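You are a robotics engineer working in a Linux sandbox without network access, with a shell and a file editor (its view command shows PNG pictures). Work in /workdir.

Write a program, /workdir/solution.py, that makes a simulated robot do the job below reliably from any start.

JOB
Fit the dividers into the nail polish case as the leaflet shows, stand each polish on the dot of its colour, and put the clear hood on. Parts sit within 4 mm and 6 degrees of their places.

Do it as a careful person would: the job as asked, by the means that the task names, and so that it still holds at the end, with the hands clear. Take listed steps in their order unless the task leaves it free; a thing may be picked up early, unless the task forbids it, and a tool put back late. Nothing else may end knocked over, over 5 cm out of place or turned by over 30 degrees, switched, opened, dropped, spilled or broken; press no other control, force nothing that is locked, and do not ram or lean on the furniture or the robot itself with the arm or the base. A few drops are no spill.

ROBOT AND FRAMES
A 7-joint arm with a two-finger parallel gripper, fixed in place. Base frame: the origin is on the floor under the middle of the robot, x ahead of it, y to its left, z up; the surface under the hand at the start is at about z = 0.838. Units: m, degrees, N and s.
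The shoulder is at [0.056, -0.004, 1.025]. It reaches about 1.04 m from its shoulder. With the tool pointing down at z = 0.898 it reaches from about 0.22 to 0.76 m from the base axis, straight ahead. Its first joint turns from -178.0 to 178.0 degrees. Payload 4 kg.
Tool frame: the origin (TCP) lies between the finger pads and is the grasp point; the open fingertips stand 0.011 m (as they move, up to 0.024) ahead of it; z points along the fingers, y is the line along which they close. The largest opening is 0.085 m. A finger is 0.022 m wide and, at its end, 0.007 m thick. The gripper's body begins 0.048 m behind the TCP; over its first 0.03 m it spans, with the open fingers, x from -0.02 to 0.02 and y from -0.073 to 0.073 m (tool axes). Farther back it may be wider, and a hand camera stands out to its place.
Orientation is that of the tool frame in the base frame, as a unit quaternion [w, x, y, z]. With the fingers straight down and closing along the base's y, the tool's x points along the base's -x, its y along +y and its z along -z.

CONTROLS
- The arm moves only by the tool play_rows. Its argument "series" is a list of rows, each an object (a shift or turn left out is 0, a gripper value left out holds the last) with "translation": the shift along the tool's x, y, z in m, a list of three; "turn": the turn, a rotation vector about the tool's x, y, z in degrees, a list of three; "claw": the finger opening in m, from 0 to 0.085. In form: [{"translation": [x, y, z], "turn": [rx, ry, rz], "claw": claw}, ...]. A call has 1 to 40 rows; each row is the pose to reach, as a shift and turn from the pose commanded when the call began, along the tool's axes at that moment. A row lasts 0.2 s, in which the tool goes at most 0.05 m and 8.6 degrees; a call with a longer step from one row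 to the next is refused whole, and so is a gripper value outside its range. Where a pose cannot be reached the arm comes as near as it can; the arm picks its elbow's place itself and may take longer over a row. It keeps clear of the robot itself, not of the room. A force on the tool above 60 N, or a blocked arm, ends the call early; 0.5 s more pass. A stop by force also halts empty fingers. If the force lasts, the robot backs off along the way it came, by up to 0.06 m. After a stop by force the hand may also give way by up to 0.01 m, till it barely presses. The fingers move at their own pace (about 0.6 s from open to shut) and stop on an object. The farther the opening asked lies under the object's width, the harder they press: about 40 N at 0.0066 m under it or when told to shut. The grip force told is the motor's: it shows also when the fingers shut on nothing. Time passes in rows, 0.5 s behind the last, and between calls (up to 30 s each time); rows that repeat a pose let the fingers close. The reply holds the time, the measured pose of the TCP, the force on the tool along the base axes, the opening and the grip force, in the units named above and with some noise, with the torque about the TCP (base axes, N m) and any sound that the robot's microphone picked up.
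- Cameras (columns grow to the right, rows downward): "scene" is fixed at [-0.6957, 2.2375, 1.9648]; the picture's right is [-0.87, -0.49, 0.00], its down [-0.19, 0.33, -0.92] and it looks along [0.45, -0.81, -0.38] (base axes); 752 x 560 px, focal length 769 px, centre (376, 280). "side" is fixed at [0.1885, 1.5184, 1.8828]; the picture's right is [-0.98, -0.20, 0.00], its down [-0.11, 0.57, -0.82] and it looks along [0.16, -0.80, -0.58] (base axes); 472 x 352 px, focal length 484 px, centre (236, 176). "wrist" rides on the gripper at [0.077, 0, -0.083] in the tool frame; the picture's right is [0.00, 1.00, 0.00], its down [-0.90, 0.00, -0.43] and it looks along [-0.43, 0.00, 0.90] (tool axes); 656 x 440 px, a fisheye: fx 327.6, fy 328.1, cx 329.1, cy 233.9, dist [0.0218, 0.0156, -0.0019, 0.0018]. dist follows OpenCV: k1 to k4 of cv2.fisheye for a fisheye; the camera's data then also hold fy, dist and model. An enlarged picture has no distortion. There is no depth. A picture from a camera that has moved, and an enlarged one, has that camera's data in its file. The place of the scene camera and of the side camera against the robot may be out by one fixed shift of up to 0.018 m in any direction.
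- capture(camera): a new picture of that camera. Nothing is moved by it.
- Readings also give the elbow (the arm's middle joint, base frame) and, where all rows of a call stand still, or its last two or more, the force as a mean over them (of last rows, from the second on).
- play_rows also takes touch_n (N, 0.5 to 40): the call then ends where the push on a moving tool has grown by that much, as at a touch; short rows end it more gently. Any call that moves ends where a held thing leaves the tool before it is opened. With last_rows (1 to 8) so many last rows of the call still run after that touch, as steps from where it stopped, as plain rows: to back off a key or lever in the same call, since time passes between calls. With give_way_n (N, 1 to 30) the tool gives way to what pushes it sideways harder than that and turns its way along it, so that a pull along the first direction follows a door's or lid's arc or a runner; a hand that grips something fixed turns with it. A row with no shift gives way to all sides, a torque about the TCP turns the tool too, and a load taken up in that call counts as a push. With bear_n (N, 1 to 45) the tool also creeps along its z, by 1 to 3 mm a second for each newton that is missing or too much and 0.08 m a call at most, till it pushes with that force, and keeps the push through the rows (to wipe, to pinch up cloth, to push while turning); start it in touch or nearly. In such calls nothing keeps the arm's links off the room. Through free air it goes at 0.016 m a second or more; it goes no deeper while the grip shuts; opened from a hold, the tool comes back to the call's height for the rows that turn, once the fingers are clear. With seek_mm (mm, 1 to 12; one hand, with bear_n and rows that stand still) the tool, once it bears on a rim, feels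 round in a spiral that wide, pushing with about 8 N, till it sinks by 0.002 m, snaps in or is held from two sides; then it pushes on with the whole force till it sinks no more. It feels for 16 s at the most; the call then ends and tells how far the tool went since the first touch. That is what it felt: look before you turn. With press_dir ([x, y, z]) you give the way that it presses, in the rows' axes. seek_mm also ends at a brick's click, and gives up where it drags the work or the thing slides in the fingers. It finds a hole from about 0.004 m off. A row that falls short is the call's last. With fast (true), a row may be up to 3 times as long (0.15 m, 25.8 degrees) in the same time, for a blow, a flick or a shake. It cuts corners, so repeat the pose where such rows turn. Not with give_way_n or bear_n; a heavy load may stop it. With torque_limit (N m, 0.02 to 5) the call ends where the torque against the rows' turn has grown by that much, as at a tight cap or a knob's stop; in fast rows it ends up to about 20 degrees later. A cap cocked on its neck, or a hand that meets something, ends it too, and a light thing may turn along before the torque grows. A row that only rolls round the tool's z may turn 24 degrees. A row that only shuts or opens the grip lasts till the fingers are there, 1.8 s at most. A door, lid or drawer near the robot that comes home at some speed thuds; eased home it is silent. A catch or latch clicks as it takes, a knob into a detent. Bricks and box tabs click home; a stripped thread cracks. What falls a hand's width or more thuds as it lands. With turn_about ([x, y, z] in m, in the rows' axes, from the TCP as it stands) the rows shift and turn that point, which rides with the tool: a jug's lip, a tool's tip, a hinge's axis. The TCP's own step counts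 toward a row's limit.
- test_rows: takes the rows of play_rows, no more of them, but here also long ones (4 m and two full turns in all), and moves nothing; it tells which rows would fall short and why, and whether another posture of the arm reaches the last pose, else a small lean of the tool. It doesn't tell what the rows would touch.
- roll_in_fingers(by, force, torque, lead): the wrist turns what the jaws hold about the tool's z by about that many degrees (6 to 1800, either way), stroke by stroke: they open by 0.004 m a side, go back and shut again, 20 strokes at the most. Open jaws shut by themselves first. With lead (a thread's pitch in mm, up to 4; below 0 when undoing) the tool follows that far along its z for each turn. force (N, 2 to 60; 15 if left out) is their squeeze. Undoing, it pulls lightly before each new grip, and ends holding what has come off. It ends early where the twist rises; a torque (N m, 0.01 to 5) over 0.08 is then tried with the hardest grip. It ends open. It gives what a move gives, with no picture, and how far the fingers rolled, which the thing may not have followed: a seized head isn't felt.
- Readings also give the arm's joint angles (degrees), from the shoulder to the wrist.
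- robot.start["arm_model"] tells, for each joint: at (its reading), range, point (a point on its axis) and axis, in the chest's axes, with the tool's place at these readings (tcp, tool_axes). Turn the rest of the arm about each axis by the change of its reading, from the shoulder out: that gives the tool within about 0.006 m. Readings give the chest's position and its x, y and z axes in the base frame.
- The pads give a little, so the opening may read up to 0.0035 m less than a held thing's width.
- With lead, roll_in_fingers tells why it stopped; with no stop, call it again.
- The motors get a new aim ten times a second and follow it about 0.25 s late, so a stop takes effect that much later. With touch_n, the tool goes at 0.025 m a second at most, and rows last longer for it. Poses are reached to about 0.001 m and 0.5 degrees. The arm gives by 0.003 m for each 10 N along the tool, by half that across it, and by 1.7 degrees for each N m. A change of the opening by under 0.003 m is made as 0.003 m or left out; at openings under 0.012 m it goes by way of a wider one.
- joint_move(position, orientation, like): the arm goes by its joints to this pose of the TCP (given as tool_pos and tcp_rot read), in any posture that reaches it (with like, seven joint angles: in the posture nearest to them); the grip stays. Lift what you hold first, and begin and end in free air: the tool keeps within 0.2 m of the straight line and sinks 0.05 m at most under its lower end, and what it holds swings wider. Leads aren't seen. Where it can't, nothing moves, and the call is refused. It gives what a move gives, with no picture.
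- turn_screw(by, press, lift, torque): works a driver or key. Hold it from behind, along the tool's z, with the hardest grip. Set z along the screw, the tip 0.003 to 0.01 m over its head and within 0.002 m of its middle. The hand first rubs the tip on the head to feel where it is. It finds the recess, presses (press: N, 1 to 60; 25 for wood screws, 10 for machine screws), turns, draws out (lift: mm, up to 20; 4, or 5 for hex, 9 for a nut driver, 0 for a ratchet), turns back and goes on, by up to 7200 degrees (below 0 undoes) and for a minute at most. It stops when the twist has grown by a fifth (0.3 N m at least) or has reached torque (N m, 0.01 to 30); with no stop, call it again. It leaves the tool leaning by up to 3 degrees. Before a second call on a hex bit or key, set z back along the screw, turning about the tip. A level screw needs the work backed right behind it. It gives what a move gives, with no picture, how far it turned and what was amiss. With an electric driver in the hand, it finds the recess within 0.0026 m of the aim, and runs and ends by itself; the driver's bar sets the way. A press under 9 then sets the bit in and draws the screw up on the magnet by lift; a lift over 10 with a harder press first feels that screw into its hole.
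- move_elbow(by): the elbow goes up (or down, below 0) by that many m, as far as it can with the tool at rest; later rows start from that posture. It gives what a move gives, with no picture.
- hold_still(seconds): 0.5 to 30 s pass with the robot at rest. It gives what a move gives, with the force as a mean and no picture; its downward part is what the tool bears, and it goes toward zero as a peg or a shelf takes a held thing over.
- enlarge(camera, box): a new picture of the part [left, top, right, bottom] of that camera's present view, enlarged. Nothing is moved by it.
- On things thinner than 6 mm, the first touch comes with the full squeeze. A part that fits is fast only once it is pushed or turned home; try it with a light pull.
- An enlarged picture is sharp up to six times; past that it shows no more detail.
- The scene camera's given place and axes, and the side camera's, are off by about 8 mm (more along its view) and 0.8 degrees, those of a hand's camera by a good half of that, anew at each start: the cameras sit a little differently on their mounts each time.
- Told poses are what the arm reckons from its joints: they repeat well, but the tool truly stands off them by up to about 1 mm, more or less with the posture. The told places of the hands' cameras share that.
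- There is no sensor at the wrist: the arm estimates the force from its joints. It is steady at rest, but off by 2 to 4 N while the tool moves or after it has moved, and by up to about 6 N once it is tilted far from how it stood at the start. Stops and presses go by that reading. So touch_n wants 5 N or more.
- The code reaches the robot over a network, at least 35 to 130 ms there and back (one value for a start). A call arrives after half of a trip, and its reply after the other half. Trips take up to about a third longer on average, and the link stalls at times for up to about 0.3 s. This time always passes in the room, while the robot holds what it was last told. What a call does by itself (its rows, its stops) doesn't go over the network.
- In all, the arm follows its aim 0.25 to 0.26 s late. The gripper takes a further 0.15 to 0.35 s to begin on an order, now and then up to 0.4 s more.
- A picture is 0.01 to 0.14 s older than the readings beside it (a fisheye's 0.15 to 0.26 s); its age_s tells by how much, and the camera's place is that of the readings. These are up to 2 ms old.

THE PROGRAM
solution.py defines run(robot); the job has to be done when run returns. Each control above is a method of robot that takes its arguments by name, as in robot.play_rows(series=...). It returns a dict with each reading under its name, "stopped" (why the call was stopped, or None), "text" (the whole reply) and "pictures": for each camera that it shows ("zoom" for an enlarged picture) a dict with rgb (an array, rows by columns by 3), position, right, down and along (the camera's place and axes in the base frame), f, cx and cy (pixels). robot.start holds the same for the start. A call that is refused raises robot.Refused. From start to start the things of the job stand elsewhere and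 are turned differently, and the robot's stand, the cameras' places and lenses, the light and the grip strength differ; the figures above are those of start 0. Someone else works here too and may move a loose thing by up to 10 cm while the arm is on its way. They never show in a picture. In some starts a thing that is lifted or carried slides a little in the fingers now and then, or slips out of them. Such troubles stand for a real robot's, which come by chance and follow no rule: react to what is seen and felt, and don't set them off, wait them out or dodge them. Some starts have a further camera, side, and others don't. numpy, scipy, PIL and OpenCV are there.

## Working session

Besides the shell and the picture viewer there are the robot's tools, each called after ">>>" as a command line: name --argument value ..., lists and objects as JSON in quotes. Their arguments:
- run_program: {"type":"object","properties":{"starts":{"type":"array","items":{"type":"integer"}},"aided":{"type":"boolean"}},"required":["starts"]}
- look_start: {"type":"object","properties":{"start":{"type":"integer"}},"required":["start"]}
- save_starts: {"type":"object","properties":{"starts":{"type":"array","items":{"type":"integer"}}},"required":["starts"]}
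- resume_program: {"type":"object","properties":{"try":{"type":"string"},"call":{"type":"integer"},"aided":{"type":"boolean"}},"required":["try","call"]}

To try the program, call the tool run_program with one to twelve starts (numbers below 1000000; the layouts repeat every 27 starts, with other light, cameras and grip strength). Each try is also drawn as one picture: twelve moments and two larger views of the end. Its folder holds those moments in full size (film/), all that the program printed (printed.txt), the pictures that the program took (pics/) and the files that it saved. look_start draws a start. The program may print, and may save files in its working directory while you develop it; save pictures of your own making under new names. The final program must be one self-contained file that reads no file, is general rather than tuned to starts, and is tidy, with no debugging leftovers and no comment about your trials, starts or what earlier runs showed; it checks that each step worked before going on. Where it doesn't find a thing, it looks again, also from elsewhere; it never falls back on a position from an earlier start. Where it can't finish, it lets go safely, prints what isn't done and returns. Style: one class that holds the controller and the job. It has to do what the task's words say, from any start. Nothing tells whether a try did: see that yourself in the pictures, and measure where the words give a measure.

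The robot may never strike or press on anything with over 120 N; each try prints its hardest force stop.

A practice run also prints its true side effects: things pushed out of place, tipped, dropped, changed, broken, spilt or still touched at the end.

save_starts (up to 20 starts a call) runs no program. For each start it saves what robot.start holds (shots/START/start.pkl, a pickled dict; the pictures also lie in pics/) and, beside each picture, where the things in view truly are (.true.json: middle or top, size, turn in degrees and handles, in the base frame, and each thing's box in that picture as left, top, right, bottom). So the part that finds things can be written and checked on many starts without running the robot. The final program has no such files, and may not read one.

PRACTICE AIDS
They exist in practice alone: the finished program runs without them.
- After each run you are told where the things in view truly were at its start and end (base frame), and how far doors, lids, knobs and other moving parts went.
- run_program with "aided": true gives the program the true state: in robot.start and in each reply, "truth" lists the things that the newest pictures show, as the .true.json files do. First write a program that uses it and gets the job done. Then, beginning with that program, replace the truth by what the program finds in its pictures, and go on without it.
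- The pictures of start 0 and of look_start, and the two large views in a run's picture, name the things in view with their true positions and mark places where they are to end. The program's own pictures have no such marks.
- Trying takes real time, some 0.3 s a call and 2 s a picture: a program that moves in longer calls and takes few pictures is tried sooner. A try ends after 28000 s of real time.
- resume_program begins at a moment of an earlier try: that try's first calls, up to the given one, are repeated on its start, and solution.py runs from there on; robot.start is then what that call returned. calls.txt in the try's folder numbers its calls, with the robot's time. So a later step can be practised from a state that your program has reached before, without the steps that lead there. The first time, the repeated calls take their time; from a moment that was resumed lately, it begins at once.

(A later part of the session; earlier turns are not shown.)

```bash
cd /workdir && cat src/f_robot.py
```

```text
# ------------------------------------------------------------------ the controller and the job

STEPS = ['grey 1', 'grey 2', 'brown 1', 'brown 2', *DOTS, 'hood']
EYE_HEIGHT = 1.27
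# Where the camera goes for a survey: along the row, and away from the robot.
SURVEY = [[(x, -0.13) for x in np.linspace(-0.42, 0.42, 7)], [(x, 0.07) for x in np.linspace(0.42, -0.42, 7)]]
# Views of the case that tell the camera's error: the hand's yaw and lean, the distance, the place in the picture.
CHECKS = [(0, 20, 0.44, 15, -28), (0, 20, 0.44, 15, 28), (-90, 0, 0.25, 12, 18), (-90, 10, 0.28, 18, -8),
          (0, 15, 0.28, 18, -22), (0, 15, 0.26, 14, 22), (90, 10, 0.28, 18, 8), (90, 0, 0.25, 12, -18)]
# Shifts in mm along a part's axes, and turns in degrees, that are tried when a part doesn't go in.
FEELERS = [(0, 0, 0), (-1.2, 0, 0), (1.2, 0, 0), (0, 1.4, 0), (0, -1.4, 0), (0, 0, 1.2), (0, 0, -1.2), (-2.4, 0, 0), (2.4, 0, 0)]


class Fitter:
    """Drives the robot through the job. A step that fails raises RuntimeError."""

    def __init__(self, robot):
        self.robot = robot
        self.lens = robot.start['pictures']['wrist']
        self.mount, self.balance = np.zeros(6), np.full(3, 1 / 170)
        self.things, self.seated, self.held = {}, {}, None
        self.row = self.room = self.way_out = None
        self.take(robot.start)
        self.aimed = self.tool

    # -------------------------------------------------------------- moving

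    def take(self, reply):
        w, x, y, z = reply['tcp_rot']
        self.tool = pose(reply['tool_pos'], Rotation.from_quat([x, y, z, w]).as_matrix())
        self.opening, self.joints = reply['grip_width'], np.array(reply['joint angles'])
        self.last = reply  #D
        return reply.get('stopped')

    def play(self, poses, claw=None, **options):
        """Go through the poses; gives why the arm stopped early, if it did."""
        while poses:
            rows = []
            for target in poses[:40]:
                change = np.linalg.inv(self.aimed) @ target
                turn = np.degrees(turn_of(change[:3, :3]))
                rows.append({'translation': change[:3, 3].tolist(), 'turn': turn.tolist()})
                if claw is not None:
                    rows[-1]['claw'] = float(claw)
                if np.linalg.norm(turn) > 150:
                    break
            stop = self.take(self.robot.play_rows(series=rows, **options))
            if self.held and self.opening < self.held.width - 0.0035:
                name, self.held, self.aimed = self.held.name, None, self.tool
                note('LOST', name, self.tool, stop)  #D
                raise RuntimeError(f'the {name} part slipped out of the fingers')
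            miss = change_between(target, self.tool)
            near = np.linalg.norm(miss[:3]) < 0.006 and np.linalg.norm(miss[3:]) < np.radians(3)
            self.aimed = nudged(target, 0.25 * miss) if near and not stop else self.tool
            note('   play', len(rows), (target[:3, 3] * 1e3).round(1), 'err', ((self.tool[:3, 3] - target[:3, 3]) * 1e3).round(1), np.degrees(np.linalg.norm(miss[3:])).round(1), 'F', self.last['contact_force'], 'w', self.opening, self.last['grip_force'], 'q', self.joints.round().astype(int), stop or '', self.last.get('sound', ''))  #D
            if stop or not near:
                return stop or 'the arm fell short'
            poses = poses[len(rows):]
        return None

    def move(self, poses, claw=None, **options):
        stop = self.play(poses + poses[-1:], claw, **options)
        if stop:
            raise RuntimeError(stop)

    def glide(self, target, step=0.02, claw=None, **options):
        self.move(straight(self.aimed, target, step), claw, **options)

    def set_fingers(self, opening):
        self.play([self.aimed] * 3, max(opening, 0.0))

    def try_travel(self, target, claw=None):
        """Go to a pose through free space; tells whether there was a way."""
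        if np.linalg.norm(change_between(self.aimed, target) * [1, 1, 1, 0.15, 0.15, 0.15]) < 0.015:
            self.glide(target, 0.01, claw)
            return True
        balls = hand_balls(max(self.opening, claw or 0.0))
        if self.held:
            carried = thing_balls(self.held.name)
            balls = np.vstack([balls, np.column_stack([carry(self.held.frame, carried[:, :3]), carried[:, 3]])])
        ease, path = plan_route(self.room, self.things, self.aimed, target, balls)
        note('  route', ease, len(path))  #D
        if ease > 0.1:
            self.move(path, claw)
        return ease > 0.1

    def travel(self, target, claw=None):
        if not self.try_travel(target, claw):
            raise RuntimeError('there is no clear way')

    def straighten(self):
        """In free air, bring the elbow back over the wrist, where the plans expect it."""
        if abs(self.joints[2]) > 35:
            x, y, z, w = Rotation.from_matrix(self.tool[:3, :3]).as_quat()
            try:
                self.take(self.robot.joint_move(position=self.tool[:3, 3].tolist(), orientation=[w, x, y, z],
                                                like=joints_for(self.tool).tolist()))
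            except self.robot.Refused:
                self.take(self.robot.move_elbow(by=0.3))
                note('   refused')  #D
            note('   straighten', self.joints.round())  #D
            self.aimed = self.tool

    def rise_over(self, place):
        """Bring the camera to a place high over the counter, if the arm reaches it."""
        tools = [tool for tool in (eye_pose(level(place, EYE_HEIGHT), 0, lean) for lean in range(20, 55, 5)) if slack(tool) > 8]
        if not tools:
            return False
        try:
            arrived = self.try_travel(tools[0], None if self.held else OPEN)
        except RuntimeError as trouble:
            note('rise_over', trouble)  #D
            if 'body' not in str(trouble) and 'fell short' not in str(trouble):
                raise
            return False
        if arrived:
            self.straighten()
        return arrived

    # -------------------------------------------------------------- seeing

    def look(self):
        return read_view(self.robot.capture(camera='wrist')['pictures']['wrist'], self.mount, self.balance, self.opening)

    def zoom(self, points):
        eye, lens = nudged(self.tool @ pose(CAMERA, CAMERA_AXES), self.mount), self.lens
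        pixels = project(Record(place=eye[:3, 3], axes=eye[:3, :3], fx=lens['f'], fy=lens['fy'], cx=lens['cx'],
                                cy=lens['cy'], dist=np.array(lens['dist'])), points)
        size = np.array(lens['rgb'].shape[1::-1])
        low = np.clip(pixels.min(0) - 6, 0, size - 60)
        high = np.clip(pixels.max(0) + 6, low + 60, size)
        reply = self.robot.enlarge(camera='wrist', box=[int(v) for v in (*low, *high)])
        return read_view(reply['pictures']['zoom'], self.mount, self.balance, self.opening)

    def look_for_case(self, place, reach):
        """Look down from a place, set the colours by the pale counter, and give the best (score, pose) of the case."""
        if not self.rise_over(place):
            return 0.0, None, None
        view = self.look()
        colours = view.rgb.reshape(-1, 3)
        view.balance = self.balance = np.float32(1 / np.median(colours[colours.min(1) > 90], 0))
        return *find_case([view], place + 0.1 * unit(place - SHOULDER), reach)[0], view

    def find_work(self):
        """Find the case, and learn from it how the camera sits on the hand."""
        angles = np.linspace(0, -azimuth(self.tool[:3, 3]), 20)
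        self.move([flat_pose(0, 0, 0, angle) @ self.aimed for angle in angles], OPEN)
        self.glide(pose(level(self.tool[:3, 3], EYE_HEIGHT - 0.09), self.tool[:3, :3]), 0.04)
        self.glide(nudged(self.aimed, [0, 0, 0, 0, 0, np.radians(self.joints[6])]))
        for angle in np.radians([0, 45, -45, 90, -90]):
            score, case, _ = self.look_for_case(SHOULDER + 0.42 * heading(angle), 0.35)
            note('case', np.degrees(angle), score, case)  #D
            if score > 0.5:
                break
        else:
            raise RuntimeError('the case is not in sight')
        score, case, overview = self.look_for_case(case[:3, 3] - 0.1 * unit(level(case[:3, 3] - SHOULDER, 0)), 0.15)
        if score < 0.5:
            raise RuntimeError('the case is not where it was seen')
        views = []
        for yaw, lean, distance, up, side in CHECKS:
            axes = hand_axes(azimuth(case[:3, 3] - SHOULDER) + np.radians(yaw), np.radians(lean))
            ray = axes @ Rotation.from_euler('yx', [up, side], degrees=True).apply(CAMERA_AXES[:, 2])
            tool = pose(case[:3, 3] - distance * ray - axes @ CAMERA, axes)
            if slack(tool) > 3:
                self.move(swung(self.aimed, tool))
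                views.append(self.zoom(carry(case, bounds('case'))))
        self.glide(shifted(self.aimed, 0.14 * UP), 0.04)
        found = calibrate(views, case, self.mount)
        if found is None:
            raise RuntimeError('the views of the case disagree')
        self.mount, self.things['case'] = found
        aim(overview, self.mount)
        self.row = find_row([overview], found[1])
        note('mount', (self.mount[:3] * 1e3).round(2), np.degrees(self.mount[3:]).round(2), found[1], 'row', self.row)  #D

    def inspect(self, spot, reach):
        """Enlarged views of a spot from several sides."""
        x, y, _ = carry(np.linalg.inv(self.row), spot)
        eyes = np.clip([[x - 0.11, y - 0.1, 0], [x + 0.11, y - 0.1, 0], [x, y + 0.03, 0]], [-0.5, -0.22, 0], [0.5, 0.07, 0])
        box = level(spot, FLOOR) + corners((-reach, reach), (-reach, reach), (0, 0.05))
        return [self.zoom(box) for eye in carry(self.row, eyes) if self.rise_over(eye)]

    def on_counter(self, frame):
        x, y, _ = carry(np.linalg.inv(self.row), frame[:3, 3])
        return abs(x) < 0.62 and -0.36 < y < 0.3

    def find_bottle(self, views, colour):
        found = [item for item in find_polish(views, colour, self.row[:3, 3], 0.6, self.things) if self.on_counter(item[1])]
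        for score, frame in found[:6]:
            note('candidate', colour, score, frame)  #D
            if score > 0.05 and (score < 0.3 or colour == 'white'):
                spot = carry(frame, 0.03 * UP)
                close = self.inspect(spot, 0.06)
                score, frame = polish_at(close, colour, carry(frame, MIDDLE), COUNTER + 0.004) if close else (0.0, None)
                note('  inspected', score, frame)  #D
            if score > 0.15:
                self.things[colour] = settled(colour, frame)
                return

    def find_near(self, name, spot):
        """Look closely for a part that may lie any way round near a spot; tells whether it is there."""
        close = self.inspect(spot, 0.1)
        score, frame = find_fallen(close, kind_of(name), spot, 0.09, self.things) if close else (0.0, None)
        note('near', name, spot.round(3), score, frame)  #D
        if score < 0.18:
            return False
        self.things[name], seat = settled(kind_of(name), frame), self.things['case'] @ seat_of(name)
        if np.linalg.norm(change_between(seat, frame)[:3]) < 0.0035 and tilt_of(self.things[name]) < 2.5:
            self.things[name], self.seated[name] = seat, seat_of(name)
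        return True

    def seek(self, name, spot):
        """Find a part anew that has left its known place for somewhere near the spot."""
        del self.things[name]
        if name == 'hood' or not self.find_near(name, spot):
            raise RuntimeError(f'the {name} part is not where it should be')

    def find_stray(self, views, name):
        """Look for a part that is not where such parts rest: wherever the views hint at it, in the case and in the rack."""
        found = [find_fallen(nearest_views(views, centre, 5), kind_of(name), centre, 0.2, self.things, 10)
                 for centre in carry(self.row, corners((-0.3, 0.0, 0.3), (-0.06,), (0.0,))) if nearest_views(views, centre, 5)]
        note('stray', name, [(round(float(score), 2), frame[:3, 3].round(3)) for score, frame in found])  #D
        score, frame = max(found, key=lambda item: item[0])
        spots = [carry(frame, MIDDLE)] * int(score > 0.08) + [self.things['case'][:3, 3], carry(self.row, np.array([0.17, 0.0, 0.0]))]
        any(self.find_near(name, spot) for spot in spots)

    def find_spare_dividers(self, views, kind):
        """Find the dividers of a kind that stand ready. One that doesn't is left the earlier turn."""
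        def in_rack(frame):
            return self.room is None or any(np.linalg.norm((frame - slot)[:2, 3]) < 0.005 for slot in self.room.fixed.values())

        missing = [name for name in (f'{kind} 2', f'{kind} 1') if name not in self.things]
        if missing:
            centre = carry(self.row, np.array([0.22, 0.0, 0.0]))
            found = [(score, frame) for score, frame in find_dividers(views, kind, centre, 0.25, 8)
                     if all(distance_to(name, place, frame[:3, 3] + 0.02 * UP) > 0.01 for name, place in self.things.items())]
            note(kind, [round(float(score), 2) for score, _ in found])  #D
            frames = [frame for score, frame in found if score > (0.3 if in_rack(frame) else 0.6)][:len(missing)]
            self.things.update(zip(missing, sorted(frames, key=lambda frame: -np.linalg.norm((frame - self.row)[:3, 3]))))

    def still_stands(self, views, name):
        """Whether a spare divider is seen upright where it was."""
        frame = self.things[name]
        if kind_of(name) not in LENGTH or has_fallen(name, frame):
            return False
        seen = self.measure(nearest_views(views, frame[:3, 3], 3), name)
        return seen is not None and np.linalg.norm(change_between(frame, seen)[:3]) < 0.003

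    def survey(self):
        """Look over the counter: where each part is, and which space is free."""
        views = []
        for eyes in SURVEY:
            views += [self.look() for x, y in eyes if self.rise_over(carry(self.row, np.array([x, y, 0.0])))]
            if self.room is None:
                self.row = find_row(views, self.things['case'])
        mark_ground(views, self.row)
        if self.room is not None:
            self.search_case()
            self.review()
        self.things = {name: frame for name, frame in self.things.items()
                       if name == 'case' or name in self.seated or self.still_stands(views, name)}
        if 'hood' not in self.seated:
            score, hood = find_hood(views, self.row[:3, 3], 0.55)[0]
            note('hood', score, hood)  #D
            if score > 0.26:
                self.things['hood'] = hood
        for kind in LENGTH:
            self.find_spare_dividers(views, kind)
        for colour in DOTS:
            if colour not in self.things:
                self.find_bottle(views, colour)
        for name in [name for name in STEPS[:-1] if name not in self.things][:2]:
            self.find_stray(views, name)
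< truncated lines 277-303 >
...things['case'] = frame
        self.things.update({name: frame @ seat for name, seat in self.seated.items()})

    def uncovered(self, view):
        return hidden(view, {self.held.name: self.tool @ self.held.frame}) if self.held and self.held.name != 'hood' else view

    def find_case_again(self, least=0.35):
        """The case as it is seen from where the hand is now, if it is still about where it was."""
        frame = self.things['case']
        view = hidden(self.uncovered(self.zoom(carry(frame, bounds('case')))),
                      {name: self.things[name] for name in self.seated if name != 'hood'})
        fitted, support = fit([view], frame, cues_of('case'), [1.5, 1.5, 0.01, 0.01, 0.01, 1])
        note('case again', support, change_text(frame, fitted), fitted)  #D
        upright = tilt_of(self.tool) > 145
        if support < least - 0.08 * (not upright) or np.linalg.norm(fitted[:3, 3] - frame[:3, 3]) > 0.0035:
            return None
        if upright:
            self.set_case(fitted)
        return fitted

    def search_case(self):
        """Find the case anew from high above."""
        place = self.things['case'][:3, 3]
        for side in (0.0, 0.1, -0.1):
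            if self.rise_over(place - 0.1 * self.row[:3, 1] + side * self.row[:3, 0]):
                score, frame = find_case([self.uncovered(self.look())], place, 0.16, self.seated)[0]
                note('search case', score, frame)  #D
                if score > 0.2:
                    self.set_case(frame)
                    if self.find_case_again() is not None:
                        return
        raise RuntimeError('the case is not in sight')

    def review(self):
        """Look at the parts in the case from two sides, and strike those that are not in their places off the list."""
        views, place = [], self.things['case'][:3, 3]
        for side in (-0.07, 0.07):
            tool = eye_pose(level(place - 0.04 * self.row[:3, 1] + side * self.row[:3, 0], 1.17), 0, 20)
            self.travel(tool, OPEN)
            views.append(self.zoom(carry(self.things['case'], bounds('hood', 0.005))))
        if self.find_case_again(0.5) is None:
            self.search_case()
        for name in [name for name in self.seated if name in DOTS]:
            frame = self.measure([hidden(view, self.in_front(view, name)) for view in views], name)
            self.check_seat(name, self.things['case'], frame)

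    def in_front(self, view, name):
        """The case's other bottles that stand nearer to the camera."""
        distances = {other: np.linalg.norm(self.things[other][:3, 3] - view.place) for other in self.seated if other in DOTS}
        return {other: self.things[other] for other, distance in distances.items() if distance < distances[name]}

    def find_in_hand(self):
        held = self.held
        frame = self.tool @ held.frame
        fitted, score = find_held(self.zoom(carry(frame, bounds(held.name, 0.012))), held.name, frame, held.width)
        note('in hand', held.name, score, change_text(self.tool, fitted @ np.linalg.inv(frame) @ self.tool), fitted)  #D
        if score < 0.25:
            raise RuntimeError(f'the {held.name} part is not in the fingers as it should be')
        held.frame = np.linalg.inv(self.tool) @ fitted

    # -------------------------------------------------------------- handling

    def note_bump(self):
        """Remember that the fingertips met something here."""
        for side in (-1, 1):
            tip = [0, side * (self.opening / 2 + 0.004), reach_of_tips(self.opening), 0, 0, 0]
            self.room.fixed[f'bump {len(self.room.fixed)}'] = nudged(self.tool, tip)
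        note('BUMP', self.tool)  #D

    def shove(self, name):
        """Slide a fallen divider to where the fingers can get at it."""
        plan = plan_shove(self.room, self.things, name)
        if plan is None:
            raise RuntimeError(f'the fingers cannot get at the {name} part')
        note('SHOVE', name, plan.start, plan.shift.round(3), plan.ease)  #D
        self.travel(shifted(plan.start, 0.09 * UP), 0.0)
        self.glide(shifted(plan.start, 0.05 * UP), 0.01)
        if self.play(straight(self.aimed, shifted(plan.start, -0.001 * UP), 0.005), touch_n=7):
            self.note_bump()
        elif self.play(straight(self.aimed, shifted(self.aimed, plan.shift), 0.005), touch_n=10):
            self.note_bump()
        spot = carry(self.things[name], MIDDLE) + level(self.tool[:3, 3] - plan.start[:3, 3], 0.0)
        self.glide(shifted(self.aimed, -0.004 * unit(plan.shift)))
        self.glide(shifted(self.aimed, 0.09 * UP), 0.01)
        self.seek(name, spot)

    def pick(self, plan):
        """Take a part and lift it; tells whether the plan still held when the part was seen from close by."""
        name, width, hold, rise = plan.name, plan.grasp.width, plan.pick @ plan.grasp.tool, plan.rise
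        self.travel(shifted(self.things[name] @ hold, rise), width + 0.04)
        frame = self.measure([self.zoom(carry(self.things[name], bounds(name, 0.012)))], name)
        if frame is None:
            self.seek(name, carry(self.things[name], MIDDLE))
            return False
        self.things[name], target = frame, frame @ hold
        if ease_of(self.room, self.things, name, frame, target[None], rise[None], width)[0] < min(0.45, plan.ease - 0.1):
            return False
        self.way_out = shifted(target, rise)
        self.glide(shifted(target, 0.8 * rise), 0.01, width + SPARE)
        if self.play(straight(self.aimed, nudged(target, [0, 0, plan.grasp.dip, 0, 0, 0]), 0.005), touch_n=8):
            if change_between(self.tool, target)[2] > 0.0015:
                self.note_bump()
                self.glide(self.way_out, 0.01)
                self.way_out = None
                return False
        self.set_fingers(width - 0.008)
        if not max(width - 0.005, 0.002) < self.opening < width + 0.003:
            self.set_fingers(width + SPARE)
            raise RuntimeError(f'the fingers missed the {name} part')
        slip = change_between(self.tool, target) * [1, 0, 1, 0, 1, 0]
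        self.held = Record(name=name, width=width, origin=frame, frame=nudged(np.eye(4), slip) @ np.linalg.inv(plan.grasp.tool))
        del self.things[name]
        self.glide(shifted(self.aimed, 0.015 * unit(rise) + 0.005 * UP), 0.005)
        self.glide(self.way_out, 0.015)
        self.way_out = None
        return True

    def holding_over(self, goal, height):
        return shifted(goal, height * UP) @ np.linalg.inv(self.held.frame)

    def best_turn(self, goal):
        """The goal, turned so that the hand has the most room there with the part as it is held; or None."""
        grasp = Record(tool=np.linalg.inv(self.held.frame), width=self.held.width)
        options = best_turns(self.room, self.things, self.held.name, shifted(goal, 0.002 * UP), [grasp])
        return options[0].turn if options else None

    def lower(self, goal):
        """Lower the held part toward the goal till it touches; gives how high over it it stopped."""
        self.play(straight(self.aimed, self.holding_over(goal, -0.007), 0.002), touch_n=7)
        height = (self.tool @ self.held.frame)[2, 3] - goal[2, 3]
        note('lowered', height)  #D
        return height

    def let_go(self, frame):
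        name, width = self.held.name, self.held.width
        self.things[name], self.held = frame, None
        self.set_fingers(width + SPARE)
        self.glide(shifted(self.aimed, 0.03 * UP), 0.01)
        self.glide(shifted(self.aimed, (rise_of(name) - 0.03) * UP), 0.02, width + (SPARE if name in DOTS else 0.04))

    def put_aside(self, goals):
        """Set the held part down on the counter, at the first of the goals where the hand has room."""
        name = self.held.name
        for goal in goals:
            turn = self.best_turn(goal)
            if turn is None or not self.try_travel(self.holding_over(goal @ turn, rise_of(name))):
                continue
            self.find_in_hand()
            self.glide(self.holding_over(goal @ turn, 0.8 * rise_of(name)), 0.01)
            self.glide(self.holding_over(goal @ turn, 0.015), 0.005, touch_n=8)
            if self.lower(goal @ turn) < 0.008:
                self.let_go(goal)
                return self.find_again(name)
            self.glide(self.holding_over(goal @ turn, rise_of(name)), 0.01)
        raise RuntimeError(f'there is no place for the {name} part')

    def line_up(self):
        """Bring the held part over its seat, by fresh pictures of the case and of the part; gives the seat's pose."""
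        name, searched = self.held.name, False
        for _ in range(5):
            turn = self.best_turn(self.things['case'] @ seat_of(name))
            if turn is None:
                break
            self.travel(self.holding_over(self.things['case'] @ seat_of(name) @ turn, rise_of(name)))
            self.find_in_hand()
            hand_hides_case = searched and tilt_of(self.tool) < 145
            if not hand_hides_case and self.find_case_again(0.35 if searched else 0.55) is None:
                self.search_case()
                searched = True
                continue
            goal = self.things['case'] @ seat_of(name) @ turn
            miss = change_between(self.aimed, self.holding_over(goal, rise_of(name)))
            if np.linalg.norm(miss[:3]) < 0.004 and np.linalg.norm(miss[3:]) < np.radians(3):
                return goal
        raise RuntimeError(f'the {name} part cannot be brought over its place')

    def put_in(self):
        name, blocked = self.held.name, 0
        for _ in FEELERS:
            x, y, turn = FEELERS[blocked]
            goal = nudged(self.line_up(), [x / 1000, y / 1000, 0, 0, 0, np.radians(turn)])
            self.glide(self.holding_over(goal, 0.93 * rise_of(name)), 0.01)
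            self.play(straight(self.aimed, self.holding_over(goal, WALL + 0.006), 0.005), touch_n=8)
            height = self.lower(goal)
            if -0.0055 < height < 0.012:
                break
            blocked += height > 0
            self.glide(self.holding_over(goal, rise_of(name)), 0.01)
        else:
            raise RuntimeError(f'the {name} part does not go in')
        self.let_go(self.things['case'] @ seat_of(name))
        self.seated[name] = seat_of(name)
        case = self.find_case_again()
        if case is None:
            self.search_case()
            case = self.things['case']
        self.check_seat(name, case, self.find_again(name))

    def check_seat(self, name, case, frame):
        """Strike a part off the list if it is not seen close enough to its place in the case."""
        miss = 1.0 if frame is None else np.linalg.norm(change_between(case @ seat_of(name), frame)[:3])
        note('SEAT', name, miss * 1e3)  #D
        if miss > 0.003:
            del self.seated[name]
            self.things[name] = self.things[name] if frame is None else frame

    def next_move(self, name):
        """The plan that seats a part, or that first moves it, or a part in its way, to a better place."""
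        seat = self.things['case'] @ seat_of(name)
        plan = plan_way(self.room, self.things, name, seat)
        distances = {other: distance_to(other, frame, self.things[name][:3, 3] + 0.015 * UP) for other, frame in self.things.items()
                     if other not in (name, 'case', *self.seated) and not has_fallen(other, frame)}
        for other in sorted(distances, key=distances.get):
            if ease_in(plan) > (TIGHT if has_fallen(name, self.things[name]) else 0.7) or distances[other] > 0.1:
                break
            rest = {key: frame for key, frame in self.things.items() if key != other}
            if ease_in(plan_way(self.room, rest, name, seat)) > ease_in(plan) + 0.25:
                aside = plan_way(self.room, self.things, other, None)
                plan = aside if ease_in(aside) > ease_in(plan) + 0.1 else plan
        if plan:
            plan.seats = plan.goal is seat
            note('PLAN', plan.name, 'seat' if plan.seats else plan.goal, plan_text(plan, self.things), plan.rise.round(3))  #D
        return plan

    def do_step(self, name):
        for _ in range(10):
            if name not in self.things:
                raise RuntimeError(f'the {name} part is not in sight')
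            if name in self.seated:
                return
            plan = self.next_move(name)
            if plan is None and has_fallen(name, self.things[name]):
                self.shove(name)
            elif plan is None:
                raise RuntimeError(f'the hand has no room to take the {name} part')
            elif self.pick(plan):
                self.put_in() if plan.seats else self.put_aside([plan.goal])
        raise RuntimeError(f'the {name} part could not be fitted')

    def back_off(self):
        """After trouble: draw the hand out, and set down what the fingers still hold."""
        above = shifted(self.aimed, np.clip(1.02 - self.aimed[2, 3], 0.0, 0.09) * UP)
        self.play(straight(self.aimed, above if self.way_out is None else self.way_out, 0.01))
        self.way_out = None
        if self.held:
            name = self.held.name
            goals = resting_places(self.room, {**self.things, name: self.held.origin}, name)
            self.put_aside([self.held.origin] + [goal for goal, _ in goals])

    def give_up(self):
        """Leave the hand empty and clear. A part that finds no place is set down on whatever is under it."""
        with suppress(Exception):
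            self.back_off()
        if self.held:
            with suppress(Exception):
                self.play(straight(self.aimed, pose(level(self.aimed[:3, 3], COUNTER), self.aimed[:3, :3]), 0.004), touch_n=6)
                self.let_go(self.tool @ self.held.frame)

    def assemble(self):
        if self.row is None:
            self.find_work()
        self.survey()
        for name in STEPS[:-1]:
            self.do_step(name)
        self.review()
        for name in STEPS:
            self.do_step(name)

    def work(self):
        """Do the job; after trouble, look afresh and go on, as long as that leads anywhere."""
        setbacks, most_done = 0, 0
        while setbacks < 4:
            try:
                if setbacks:
                    self.back_off()
                self.assemble()
                print('The case is assembled.')
                return
            except Exception as trouble:
                print(f'Trouble: {trouble}')
                note('TROUBLE', trouble, '' if type(trouble) is RuntimeError else __import__('traceback').format_exc())  #D
                self.look()  #D
                setbacks = 1 if len(self.seated) > most_done else setbacks + 1
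                most_done = max(most_done, len(self.seated))
        self.give_up()
        print('Not done:', ', '.join(name for name in STEPS if name not in self.seated) or 'the last check')


def run(robot):
    Fitter(robot).work()
```

```bash
cd /workdir && sed -n 270,310p src/f_robot.py; cat src/c_find.py
```

```text
        for kind in LENGTH:
            self.find_spare_dividers(views, kind)
        for colour in DOTS:
            if colour not in self.things:
                self.find_bottle(views, colour)
        for name in [name for name in STEPS[:-1] if name not in self.things][:2]:
            self.find_stray(views, name)
        if self.room is None:
            self.room = new_room(self.row)
            self.room.fixed = {f'rack {name}': self.things[name] for name in STEPS[:4] if name in self.things}
        self.room.fixed = {name: frame for name, frame in self.room.fixed.items() if kind_of(name) == 'rack'}
        carve(self.room, views, self.things)
        dump('room.pk', (self.room, self.things, self.row, self.mount, self.balance, Rec.n))  #D

    def measure(self, views, name):
        """The pose of a resting part, if the views show it about where it should be."""
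        kind, frame = kind_of(name), self.things[name]
        fitted, support = fit(views, frame, cues_of(kind), doubt_about(name, frame))
        colour = contrast(views, fitted, polish_outline, name) if name in DOTS else 1.0
        note('again', name, support, colour, change_text(frame, fitted), fitted)  #D
        pale = name == 'white' and distance_to('case', self.things['case'], carry(frame, MIDDLE)) < 0.025
        least = 0.55 if kind in LENGTH and not has_fallen(name, frame) else 0.32
        return fitted if support > least and colour > (0.05 if pale else 0.22) else None

    def find_again(self, name):
        """Measure a resting part from where the hand is now."""
        fitted = self.measure([self.zoom(carry(self.things[name], bounds(name, 0.012)))], name)
        if fitted is None:
            raise RuntimeError(f'the {name} part is not where it should be')
        self.things[name] = fitted
        return fitted

    def set_case(self, frame):
        self.things['case'] = frame
        self.things.update({name: frame @ seat for name, seat in self.seated.items()})

    def uncovered(self, view):
        return hidden(view, {self.held.name: self.tool @ self.held.frame}) if self.held and self.held.name != 'hood' else view

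    def find_case_again(self, least=0.35):
        """The case as it is seen from where the hand is now, if it is still about where it was."""


# ------------------------------------------------------------------ finding things

def patch(half, count, middle=(0.0, 0.0)):
    xs, ys = (np.linspace(-h, h, n) + m for h, n, m in zip(half, count, middle))
    return corners(xs, ys, (0.0,))[:, :2]


def border(half, count=5):
    points = patch(half, (count, count))
    return points[np.any(abs(points) >= np.array(half) - 1e-9, axis=1)]


def outline_of(name):
    if name in DOTS:
        return polish_outline
    if name in LENGTH:
        return lambda eye: divider_outline(eye, name)
    return hood_outline if name == 'hood' else case_outline


def cues_of(name):
    outline = outline_of(name)
    if name in DOTS:
        return [(outline, name, 1.0), (outline, 'edges', 0.6)]
    if name == 'hood':
        return [(outline, 'tint', 1.0), (outline, 'edges', 0.4), (knob_outline, 'edges', 0.6)]
    return [(outline, 'edges', 1.0)] + [(dots_outline, 'light', 1.0)] * (name == 'case')


def nearest_views(views, point, count):
    showing = [view for view in views if sample(view.clear, project(view, point[None]))[0] > 0.99]
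    return sorted(showing, key=lambda view: np.linalg.norm(view.place - point))[:count]


def find_case(views, centre, reach, seated=()):
    pattern = [(colour, FLOOR + 0.034 * (colour in seated), PITCH * np.array([DOTS[colour]]), 0.1) for colour in DOTS]
    pattern += [('white', FLOOR + WALL, border(RIM - 0.002), 0.5), ('dark', FLOOR + WALL, border(RIM - 0.002), -0.3),
                ('dark', FLOOR, border(BASE - 0.003), 0.3), ('dark', FLOOR, patch(PITCH * 1.5, (4, 4)) * 0.9, 0.3)]
    found = []
    for score, x, y, yaw in scan(views, pattern, centre, reach, np.radians(np.arange(0, 360, 3)), 2, 0.003):
        guess = flat_pose(x, y, FLOOR, yaw)
        inside = {name: guess @ seat_of(name) for name in seated if name != 'hood'}
        frame, support = fit([hidden(view, inside) for view in nearest_views(views, guess[:3, 3], 4)], guess,
                             cues_of('case'), [3, 3, 0.01, 0.01, 0.01, 2.5])
        found.append((score * support, frame))
    return sorted(found, key=lambda item: -item[0])


def find_row(views, case):
    """A frame on the middle line of the polishes' board, level with the case, with y away from the robot."""
    pattern = [('wood', BOARD, border((0.135, 0.075), 7), 1.0), ('wood', BOARD, patch((0.1, 0.04), (5, 3)), 1.0),
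               ('wood', BOARD, border((0.155, 0.095), 7), -1.0)]
    _, x, y, yaw = scan(views, pattern, case[:3, 3], 0.4, np.radians(np.arange(0, 180, 3)), 1, 0.006)[0]
    row = flat_pose(x, y, COUNTER, yaw + np.pi * (heading(yaw + np.pi / 2) @ (case[:3, 3] - SHOULDER) < 0))
    return shifted(row, row[:3, 0] * (row[:3, 0] @ (case[:3, 3] - row[:3, 3])))


def find_hood(views, centre, reach):
    top, knob = COUNTER + 0.004 + HOOD[2], COUNTER + KNOB_TOP - 0.002
    pattern = [('brass', knob, patch((0.006, 0.006), (3, 3)), 0.6), ('brass', knob, border((0.025, 0.025), 3), -0.6),
               ('tint', top, border(HOOD[:2] - 0.006, 6), 2.0), ('tint', top, border(HOOD[:2] + 0.008, 6), -1.5),
               ('tint', top, patch((0.04, 0.04), (2, 2)), 0.5)]
    found = []
    for _, x, y, yaw in scan(views, pattern, centre, reach, np.radians(np.arange(0, 180, 3)), 5, 0.003):
        near = nearest_views(views, np.array([x, y, top]), 3)
        for turn in (0, np.pi / 2):
            frame, support = fit(near, flat_pose(x, y, COUNTER + 0.004, yaw + turn), cues_of('hood'), [4, 4, 4, 0.3, 0.3, 3])
            found.append((support * ramp(contrast(near, frame, knob_outline, 'brass', 0.002), -0.3, 0.3), frame))
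    return sorted(found, key=lambda item: -item[0])


def find_dividers(views, kind, centre, reach, count):
    half = LENGTH[kind] / 2
    pattern = [(kind, BOARD + height, patch((half - 0.004, 0), (12, 1)), 0.5) for height in (0.02, 0.03)]
    pattern += [(kind, BOARD + 0.032, patch((half - 0.004, 0.014), (8, 2)), -0.8),
                (kind, BOARD + 0.03, patch((half + 0.006, 0), (2, 1)), -0.2)]
    found = []
    for _, x, y, yaw in scan(views, pattern, centre, reach, np.radians(np.arange(0, 180, 2)), count):
        near = nearest_views(views, np.array([x, y, BOARD]), 3)
        ground = BOARD if plan_map(near, 'wood', carry(flat_pose(x, y, 0, yaw), ring(0 * UP, 0.03, 12)[:, :3]), BOARD).mean() > 0.15 else COUNTER
        frame, support = fit(near, flat_pose(x, y, ground, yaw), cues_of(kind), [4, 3, 0.5, 2, 0.1, 2])
        found.append((support * ramp(contrast(near, frame, outline_of(kind), kind, 0.002), -0.1, 0.4), frame))
    return sorted(found, key=lambda item: -item[0])


def lying_polish(middle, angle, ground=COUNTER):
    """The pose of a bottle that lies with its body's middle at this place, its cap toward the angle."""
    return pose(level(middle, ground + 0.0147) - MIDDLE[2] * heading(angle), along(heading(angle)))


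def settled(kind, frame):
    """A part's pose made exact where it nearly lies, or a bottle nearly stands, on the counter, a board or the case's floor."""
    middle = carry(frame, MIDDLE)
    for ground in (COUNTER, BOARD, FLOOR):
        if kind in LENGTH:
            if abs(frame[2, 1]) > 0.99 and abs(middle[2] - PLATE / 2 - ground) < 0.0025:
                long_side, face = heading(azimuth(frame[:3, 0])), np.sign(frame[2, 1]) * UP
                axes = np.column_stack([long_side, face, np.cross(long_side, face)])
                return pose(level(middle, ground + PLATE / 2) - axes @ MIDDLE, axes)
        elif tilt_of(frame) < 6 and abs(frame[2, 3] - ground) < 0.0039:
            return flat_pose(*(middle + 0.02 * frame[:3, 2])[:2], ground, 0.0)
        elif abs(tilt_of(frame) - 90) < 7 and abs(middle[2] - 0.0147 - ground) < 0.004:
            return lying_polish(middle, azimuth(frame[:3, 2]), ground)
    return frame if kind in LENGTH else pose(frame[:3, 3], along(frame[:3, 2]))


def has_fallen(name, frame):
    """Whether a part is a divider that stands neither in the rack, nor in the case, nor on the counter."""
    return kind_of(name) in LENGTH and (tilt_of(frame) > 3 or frame[2, 3] > FLOOR + 0.002)


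def doubt_about(name, frame):
    """How far a resting part may be from its known pose, in mm and degrees along and about its own axes."""
    if has_fallen(name, frame):
        return [1.5, 0.5, 1.5, 0.05, 1.5, 0.05] if abs(frame[2, 1]) > 0.9999 else [1.5, 1.5, 1.5, 3, 1.5, 1.5]
    if name not in DOTS:
        return [3, 3, 0.3, 0.1, 0.1, 2] if name == 'hood' else [0.7, 2, 0.05, 1, 0.05, 1.5]
    if tilt_of(frame) < 1:
        return [3, 3, 0.05, 0.01, 0.01, 0.01]
    return [3, 0.3, 4, 0.3, 5, 0.01] if abs(tilt_of(frame) - 90) < 0.1 else [2, 2, 2, 4, 4, 0.01]


def circle(radius, count=8):
    return ring(np.zeros(3), radius, count)[:, :2]


def polish_at(views, colour, spot, ground):
    """The best (score, pose) of a bottle that stands, leans or lies near the spot."""
    standing = [(colour, ground + 0.016, patch((0.008, 0.008), (3, 3)), 1.0), (colour, ground + 0.016, circle(0.026), -1.0),
                (colour, ground + 0.06, circle(0.003, 4), 0.7), (colour, ground + 0.06, circle(0.02), -0.7)]
    lying = [(colour, ground + 0.015, points, weight) for points, weight in (
        (patch((0.011, 0.01), (3, 3)), 1.0), (patch((0.013, 0.003), (4, 2), (0.038, 0)), 0.8),
        (patch((0.012, 0.022), (3, 2)), -0.7), (patch((0.012, 0.015), (3, 2), (0.04, 0)), -0.7),
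        (patch((0.044, 0.005), (2, 3), (0.02, 0)), -0.4))]

    def judged(guess, spread):
        frame, support = fit(views, guess, cues_of(colour), spread)
        return support * contrast(views, frame, polish_outline, colour), frame

    _, x, y, _ = scan(views, standing, spot, 0.03, [0.0], 1)[0]
    found = [judged(flat_pose(x, y, ground, 0.0), [3, 3, 4, 0.01, 0.01, 0.01])]
    _, x, y, yaw = scan(views, lying, spot, 0.03, np.radians(np.arange(0, 360, 10)), 1)[0]
    found.append(judged(lying_polish([x, y], yaw, ground), [3, 4, 3, 0.5, 7, 0.01]))
    leaning = [judged(frame, [3, 3, 3, 10, 10, 0.01]) for _, frame in found]
    return max(found + [(0.8 * score, frame) for score, frame in leaning], key=lambda item: item[0])


def find_polish(views, colour, centre, reach, others, ground=COUNTER + 0.004):
    step = 0.003
    grid = plan_grid(centre[:2] - reach - 0.03, centre[:2] + reach + 0.03, step)
    paint = blur(plan_map(views, colour, grid, ground + 0.016), 0.005 / step)
    wide = cv2.morphologyEx(paint, cv2.MORPH_OPEN, cv2.getStructuringElement(cv2.MORPH_ELLIPSE, (17, 17)))
    blobs = paint - wide
    for name, frame in others.items():
        half = bounds(name).max(0)[:2] + 0.01 * (name not in DOTS)
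        blobs *= np.any(abs(carry(np.linalg.inv(frame), grid + frame[2, 3] * UP)[..., :2]) > half, -1) | (name in DOTS)
    blobs = blur(blobs, 0.005 / step)[10:-10, 10:-10]
    spots = [level(grid[j + 10, i + 10], ground + 0.016) for j, i in peaks(blobs, 12 if colour == 'white' else 4, int(0.04 / step))
             if blobs[j, i] > max(0.25 * blobs.max(), 0.03)]
    found = [polish_at(near, colour, spot, ground) for spot in spots if (near := nearest_views(views, spot, 6))]
    return sorted(found, key=lambda item: -item[0])


def painted(view, kind, points):
    """Above 0 where the view shows a fallen part's colour at the points, below 0 where it shows another."""
    pixels = project(view, points)
    return (sample(layer(view, 'slate' if kind == 'grey' else kind), pixels) - 0.35) * sample(view.clear, pixels)


def overlap(views, kind, middles, axes):
    """For each pose of a part: how much of its silhouette lies on its colour, less how much does not."""
    total = 0.0
    for low, high, radius in solids(kind):
        size = high - low + 1.7 * radius
        spans = [np.linspace(-0.5, 0.5, 2 * min(int(side / 0.012), 8) + 3)[1::2] * side for side in size]
        points = middles[:, None] + ((low + high) / 2 - MIDDLE + corners(*spans)) @ np.swapaxes(axes, 1, 2)
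        for view in views:
            area = abs(np.einsum('nij,ni->nj', axes, unit(view.place - middles))) @ (size.prod() / size)
            total += np.sqrt(area) * painted(view, kind, points).mean(1)
    return total


def guess_fallen(views, kind, centre, reach):
    """Rough poses, the best first, of a divider or bottle that may lie any way round near the centre."""
    random = np.random.default_rng(0)
    middles = level(centre, COUNTER) + random.uniform([-reach, -reach, 0.0], [reach, reach, 0.09], (30000, 3))
    paint = sum(painted(view, kind, middles) + 0.35 for view in views) * random.uniform(0.6, 1, len(middles))
    middles = middles[np.argsort(-paint)[:1500]].repeat(4, 0)
    angles = random.uniform(-np.pi, np.pi, (len(middles), 3)) * [1, 0.1 if kind in LENGTH else 0.5, 1]
    axes = Rotation.from_euler('ZYX', angles).as_matrix()
    merit = overlap(views, kind, middles, axes)
    for step, count in zip(0.8 ** np.arange(12), [80] * 3 + [30] * 9):
        parents = np.argsort(-merit)[:count].repeat(30)
        sway = step * random.standard_normal((len(parents), 6)) * random.uniform(0, 1, (len(parents), 1))
        sway[::30] = 0
        middles = middles[parents] + 0.012 * sway[:, :3]
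        axes = axes[parents] @ Rotation.from_rotvec(sway[:, 3:] * ([0.7, 0.25, 0.25] if kind in LENGTH else 0.7)).as_matrix()
        merit = overlap(views, kind, middles, axes) - (middles[:, 2] < COUNTER)
        best = 30 * np.arange(count) + merit.reshape(count, 30).argmax(1)
        middles, axes, merit = middles[best], axes[best], merit[best]
    kept = []
    for k in np.argsort(-merit):
        if all(np.linalg.norm(middles[k] - middles[other]) > 0.008 for other in kept):
            kept.append(k)
    return [pose(middles[k] - axes[k] @ MIDDLE, axes[k]) for k in kept[:4]]


def improved(found, judged, shaken, retries):
    """The best (score, pose) after more fits that start from the best poses so far, shaken at random."""
    random = np.random.default_rng(0)
    for _ in range(retries):
        _, frame = sorted(found, key=lambda item: -item[0])[random.integers(min(len(found), 3))]
        found.append(judged(shaken(frame, random.standard_normal(8))))
    return max(found, key=lambda item: item[0])


def find_fallen(views, kind, centre, reach, others, retries=40):
    """The best (score, pose) of a divider or bottle in any pose near the centre, also upright in a cell of the case.
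    It has to rest on the counter, a board, the rack or one of the other things."""
    masked = [hidden(view, {name: frame for name, frame in others.items() if kind_of(name) == kind}) for view in views]
    balls, widest_gap, found = thing_balls(kind), 0.025 if kind in LENGTH else 0.013, []

    def judged(frame, spreads=([3, 3, 3, 7, 4, 3], [1, 1, 1, 2, 1, 1])):
        for spread in spreads:
            frame, support = fit(views, frame, cues_of(kind), spread, frame @ pose(MIDDLE, np.eye(3)))
        points = carry(frame, balls[:, :3])
        gap = (np.min([points[:, 2] - COUNTER] + [distance_to(*other, points) for other in others.items()], 0) - balls[:, 3]).min()
        colour = contrast(masked, frame, outline_of(kind), 'slate' if kind == 'grey' else kind, 0.002)
        return support * colour * ramp(gap, -0.01, -0.005) * ramp(gap, widest_gap + 0.005, widest_gap), frame

    def flipped(frame):
        return nudged(frame, [0, 0, WALL, np.pi, 0, 0]) if kind in LENGTH else frame

    def shaken(frame, by):
        frame = flipped(frame) if by[7] > 0.4 else frame
        return shifted(nudged(frame, by[:6] * [0.006, 0.002, 0.002, 0.2, 0.08, 0.02]), 0.008 * by[6] * UP)

    guesses = guess_fallen(masked, kind, centre, reach)
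    if kind in LENGTH:
        guesses += [flipped(guess) for guess in guesses] + [frame for _, frame in find_dividers(masked, kind, centre, reach, 2)]
    elif np.linalg.norm(others['case'][:2, 3] - centre[:2]) < reach:
        found = [judged(others['case'] @ seat_of(cell), [[3, 3, 0.05, 0.01, 0.01, 0.01]]) for cell in DOTS]
    return improved([(1.5 * score, frame) for score, frame in found] + [judged(guess) for guess in guesses], judged, shaken, retries)


def find_leaning_hood(views, guess):
    """The best (score, pose) of the hood near a guess, also where it leans on something."""
    knob = pose(KNOB_TOP * UP, np.eye(3))

    def judged(frame):
        for spread in ([5, 5, 6, 4, 4, 4], [1.5, 1.5, 2, 1, 1, 1]):
            frame, support = fit(views, frame, cues_of('hood'), spread, frame @ knob)
        return support * ramp(contrast(views, frame, knob_outline, 'brass', 0.002), -0.3, 0.3), frame

    def shaken(frame, by):
        return nudged(frame @ knob, by[:6] * [0.008, 0.008, 0.015, 0.15, 0.15, 0.1]) @ np.linalg.inv(knob)

    return improved([judged(nudged(guess, [0, 0, lift, 0, 0, turn])) for lift in (0.0, 0.03) for turn in (0.0, np.pi / 2)], judged, shaken, 60)


def find_held(view, name, frame, width):
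    """The pose of a part in the fingers, where it may have slid down or swung, and how well that is borne out."""
    kind, across, clear = kind_of(name), view.tool[:3, 1], view.clear.copy()
    gap = project(view, carry(view.tool, corners((-0.085, 0.03), (-width / 2 - 0.0004, width / 2 + 0.0004), (-0.005, 0.03))))
    cv2.fillConvexPoly(clear, cv2.convexHull(gap.round().astype(np.int32)), 1)
    view, cues = Record(**{**vars(view), 'clear': clear}), cues_of(kind)
    if width == PLATE:
        cues = [(outline_of(kind), 'edges', 0.3), (lambda eye: divider_ends(eye, kind), 'edges', 5.0)]
    elif kind in DOTS:
        cues = [(polish_outline, 'edges', 1.0), (collar_outline, 'edges', 1.0)]
    ahead = unit(np.cross(across, UP))
    pivot = pose(carry(view.tool, (reach_of_tips(width) - 0.01) * UP), np.column_stack([ahead, across, np.cross(ahead, across)]))
    return fit([view], frame, cues, [0.8, 0.3, 4, 0.2, 1.5, 0.3], pivot)
```

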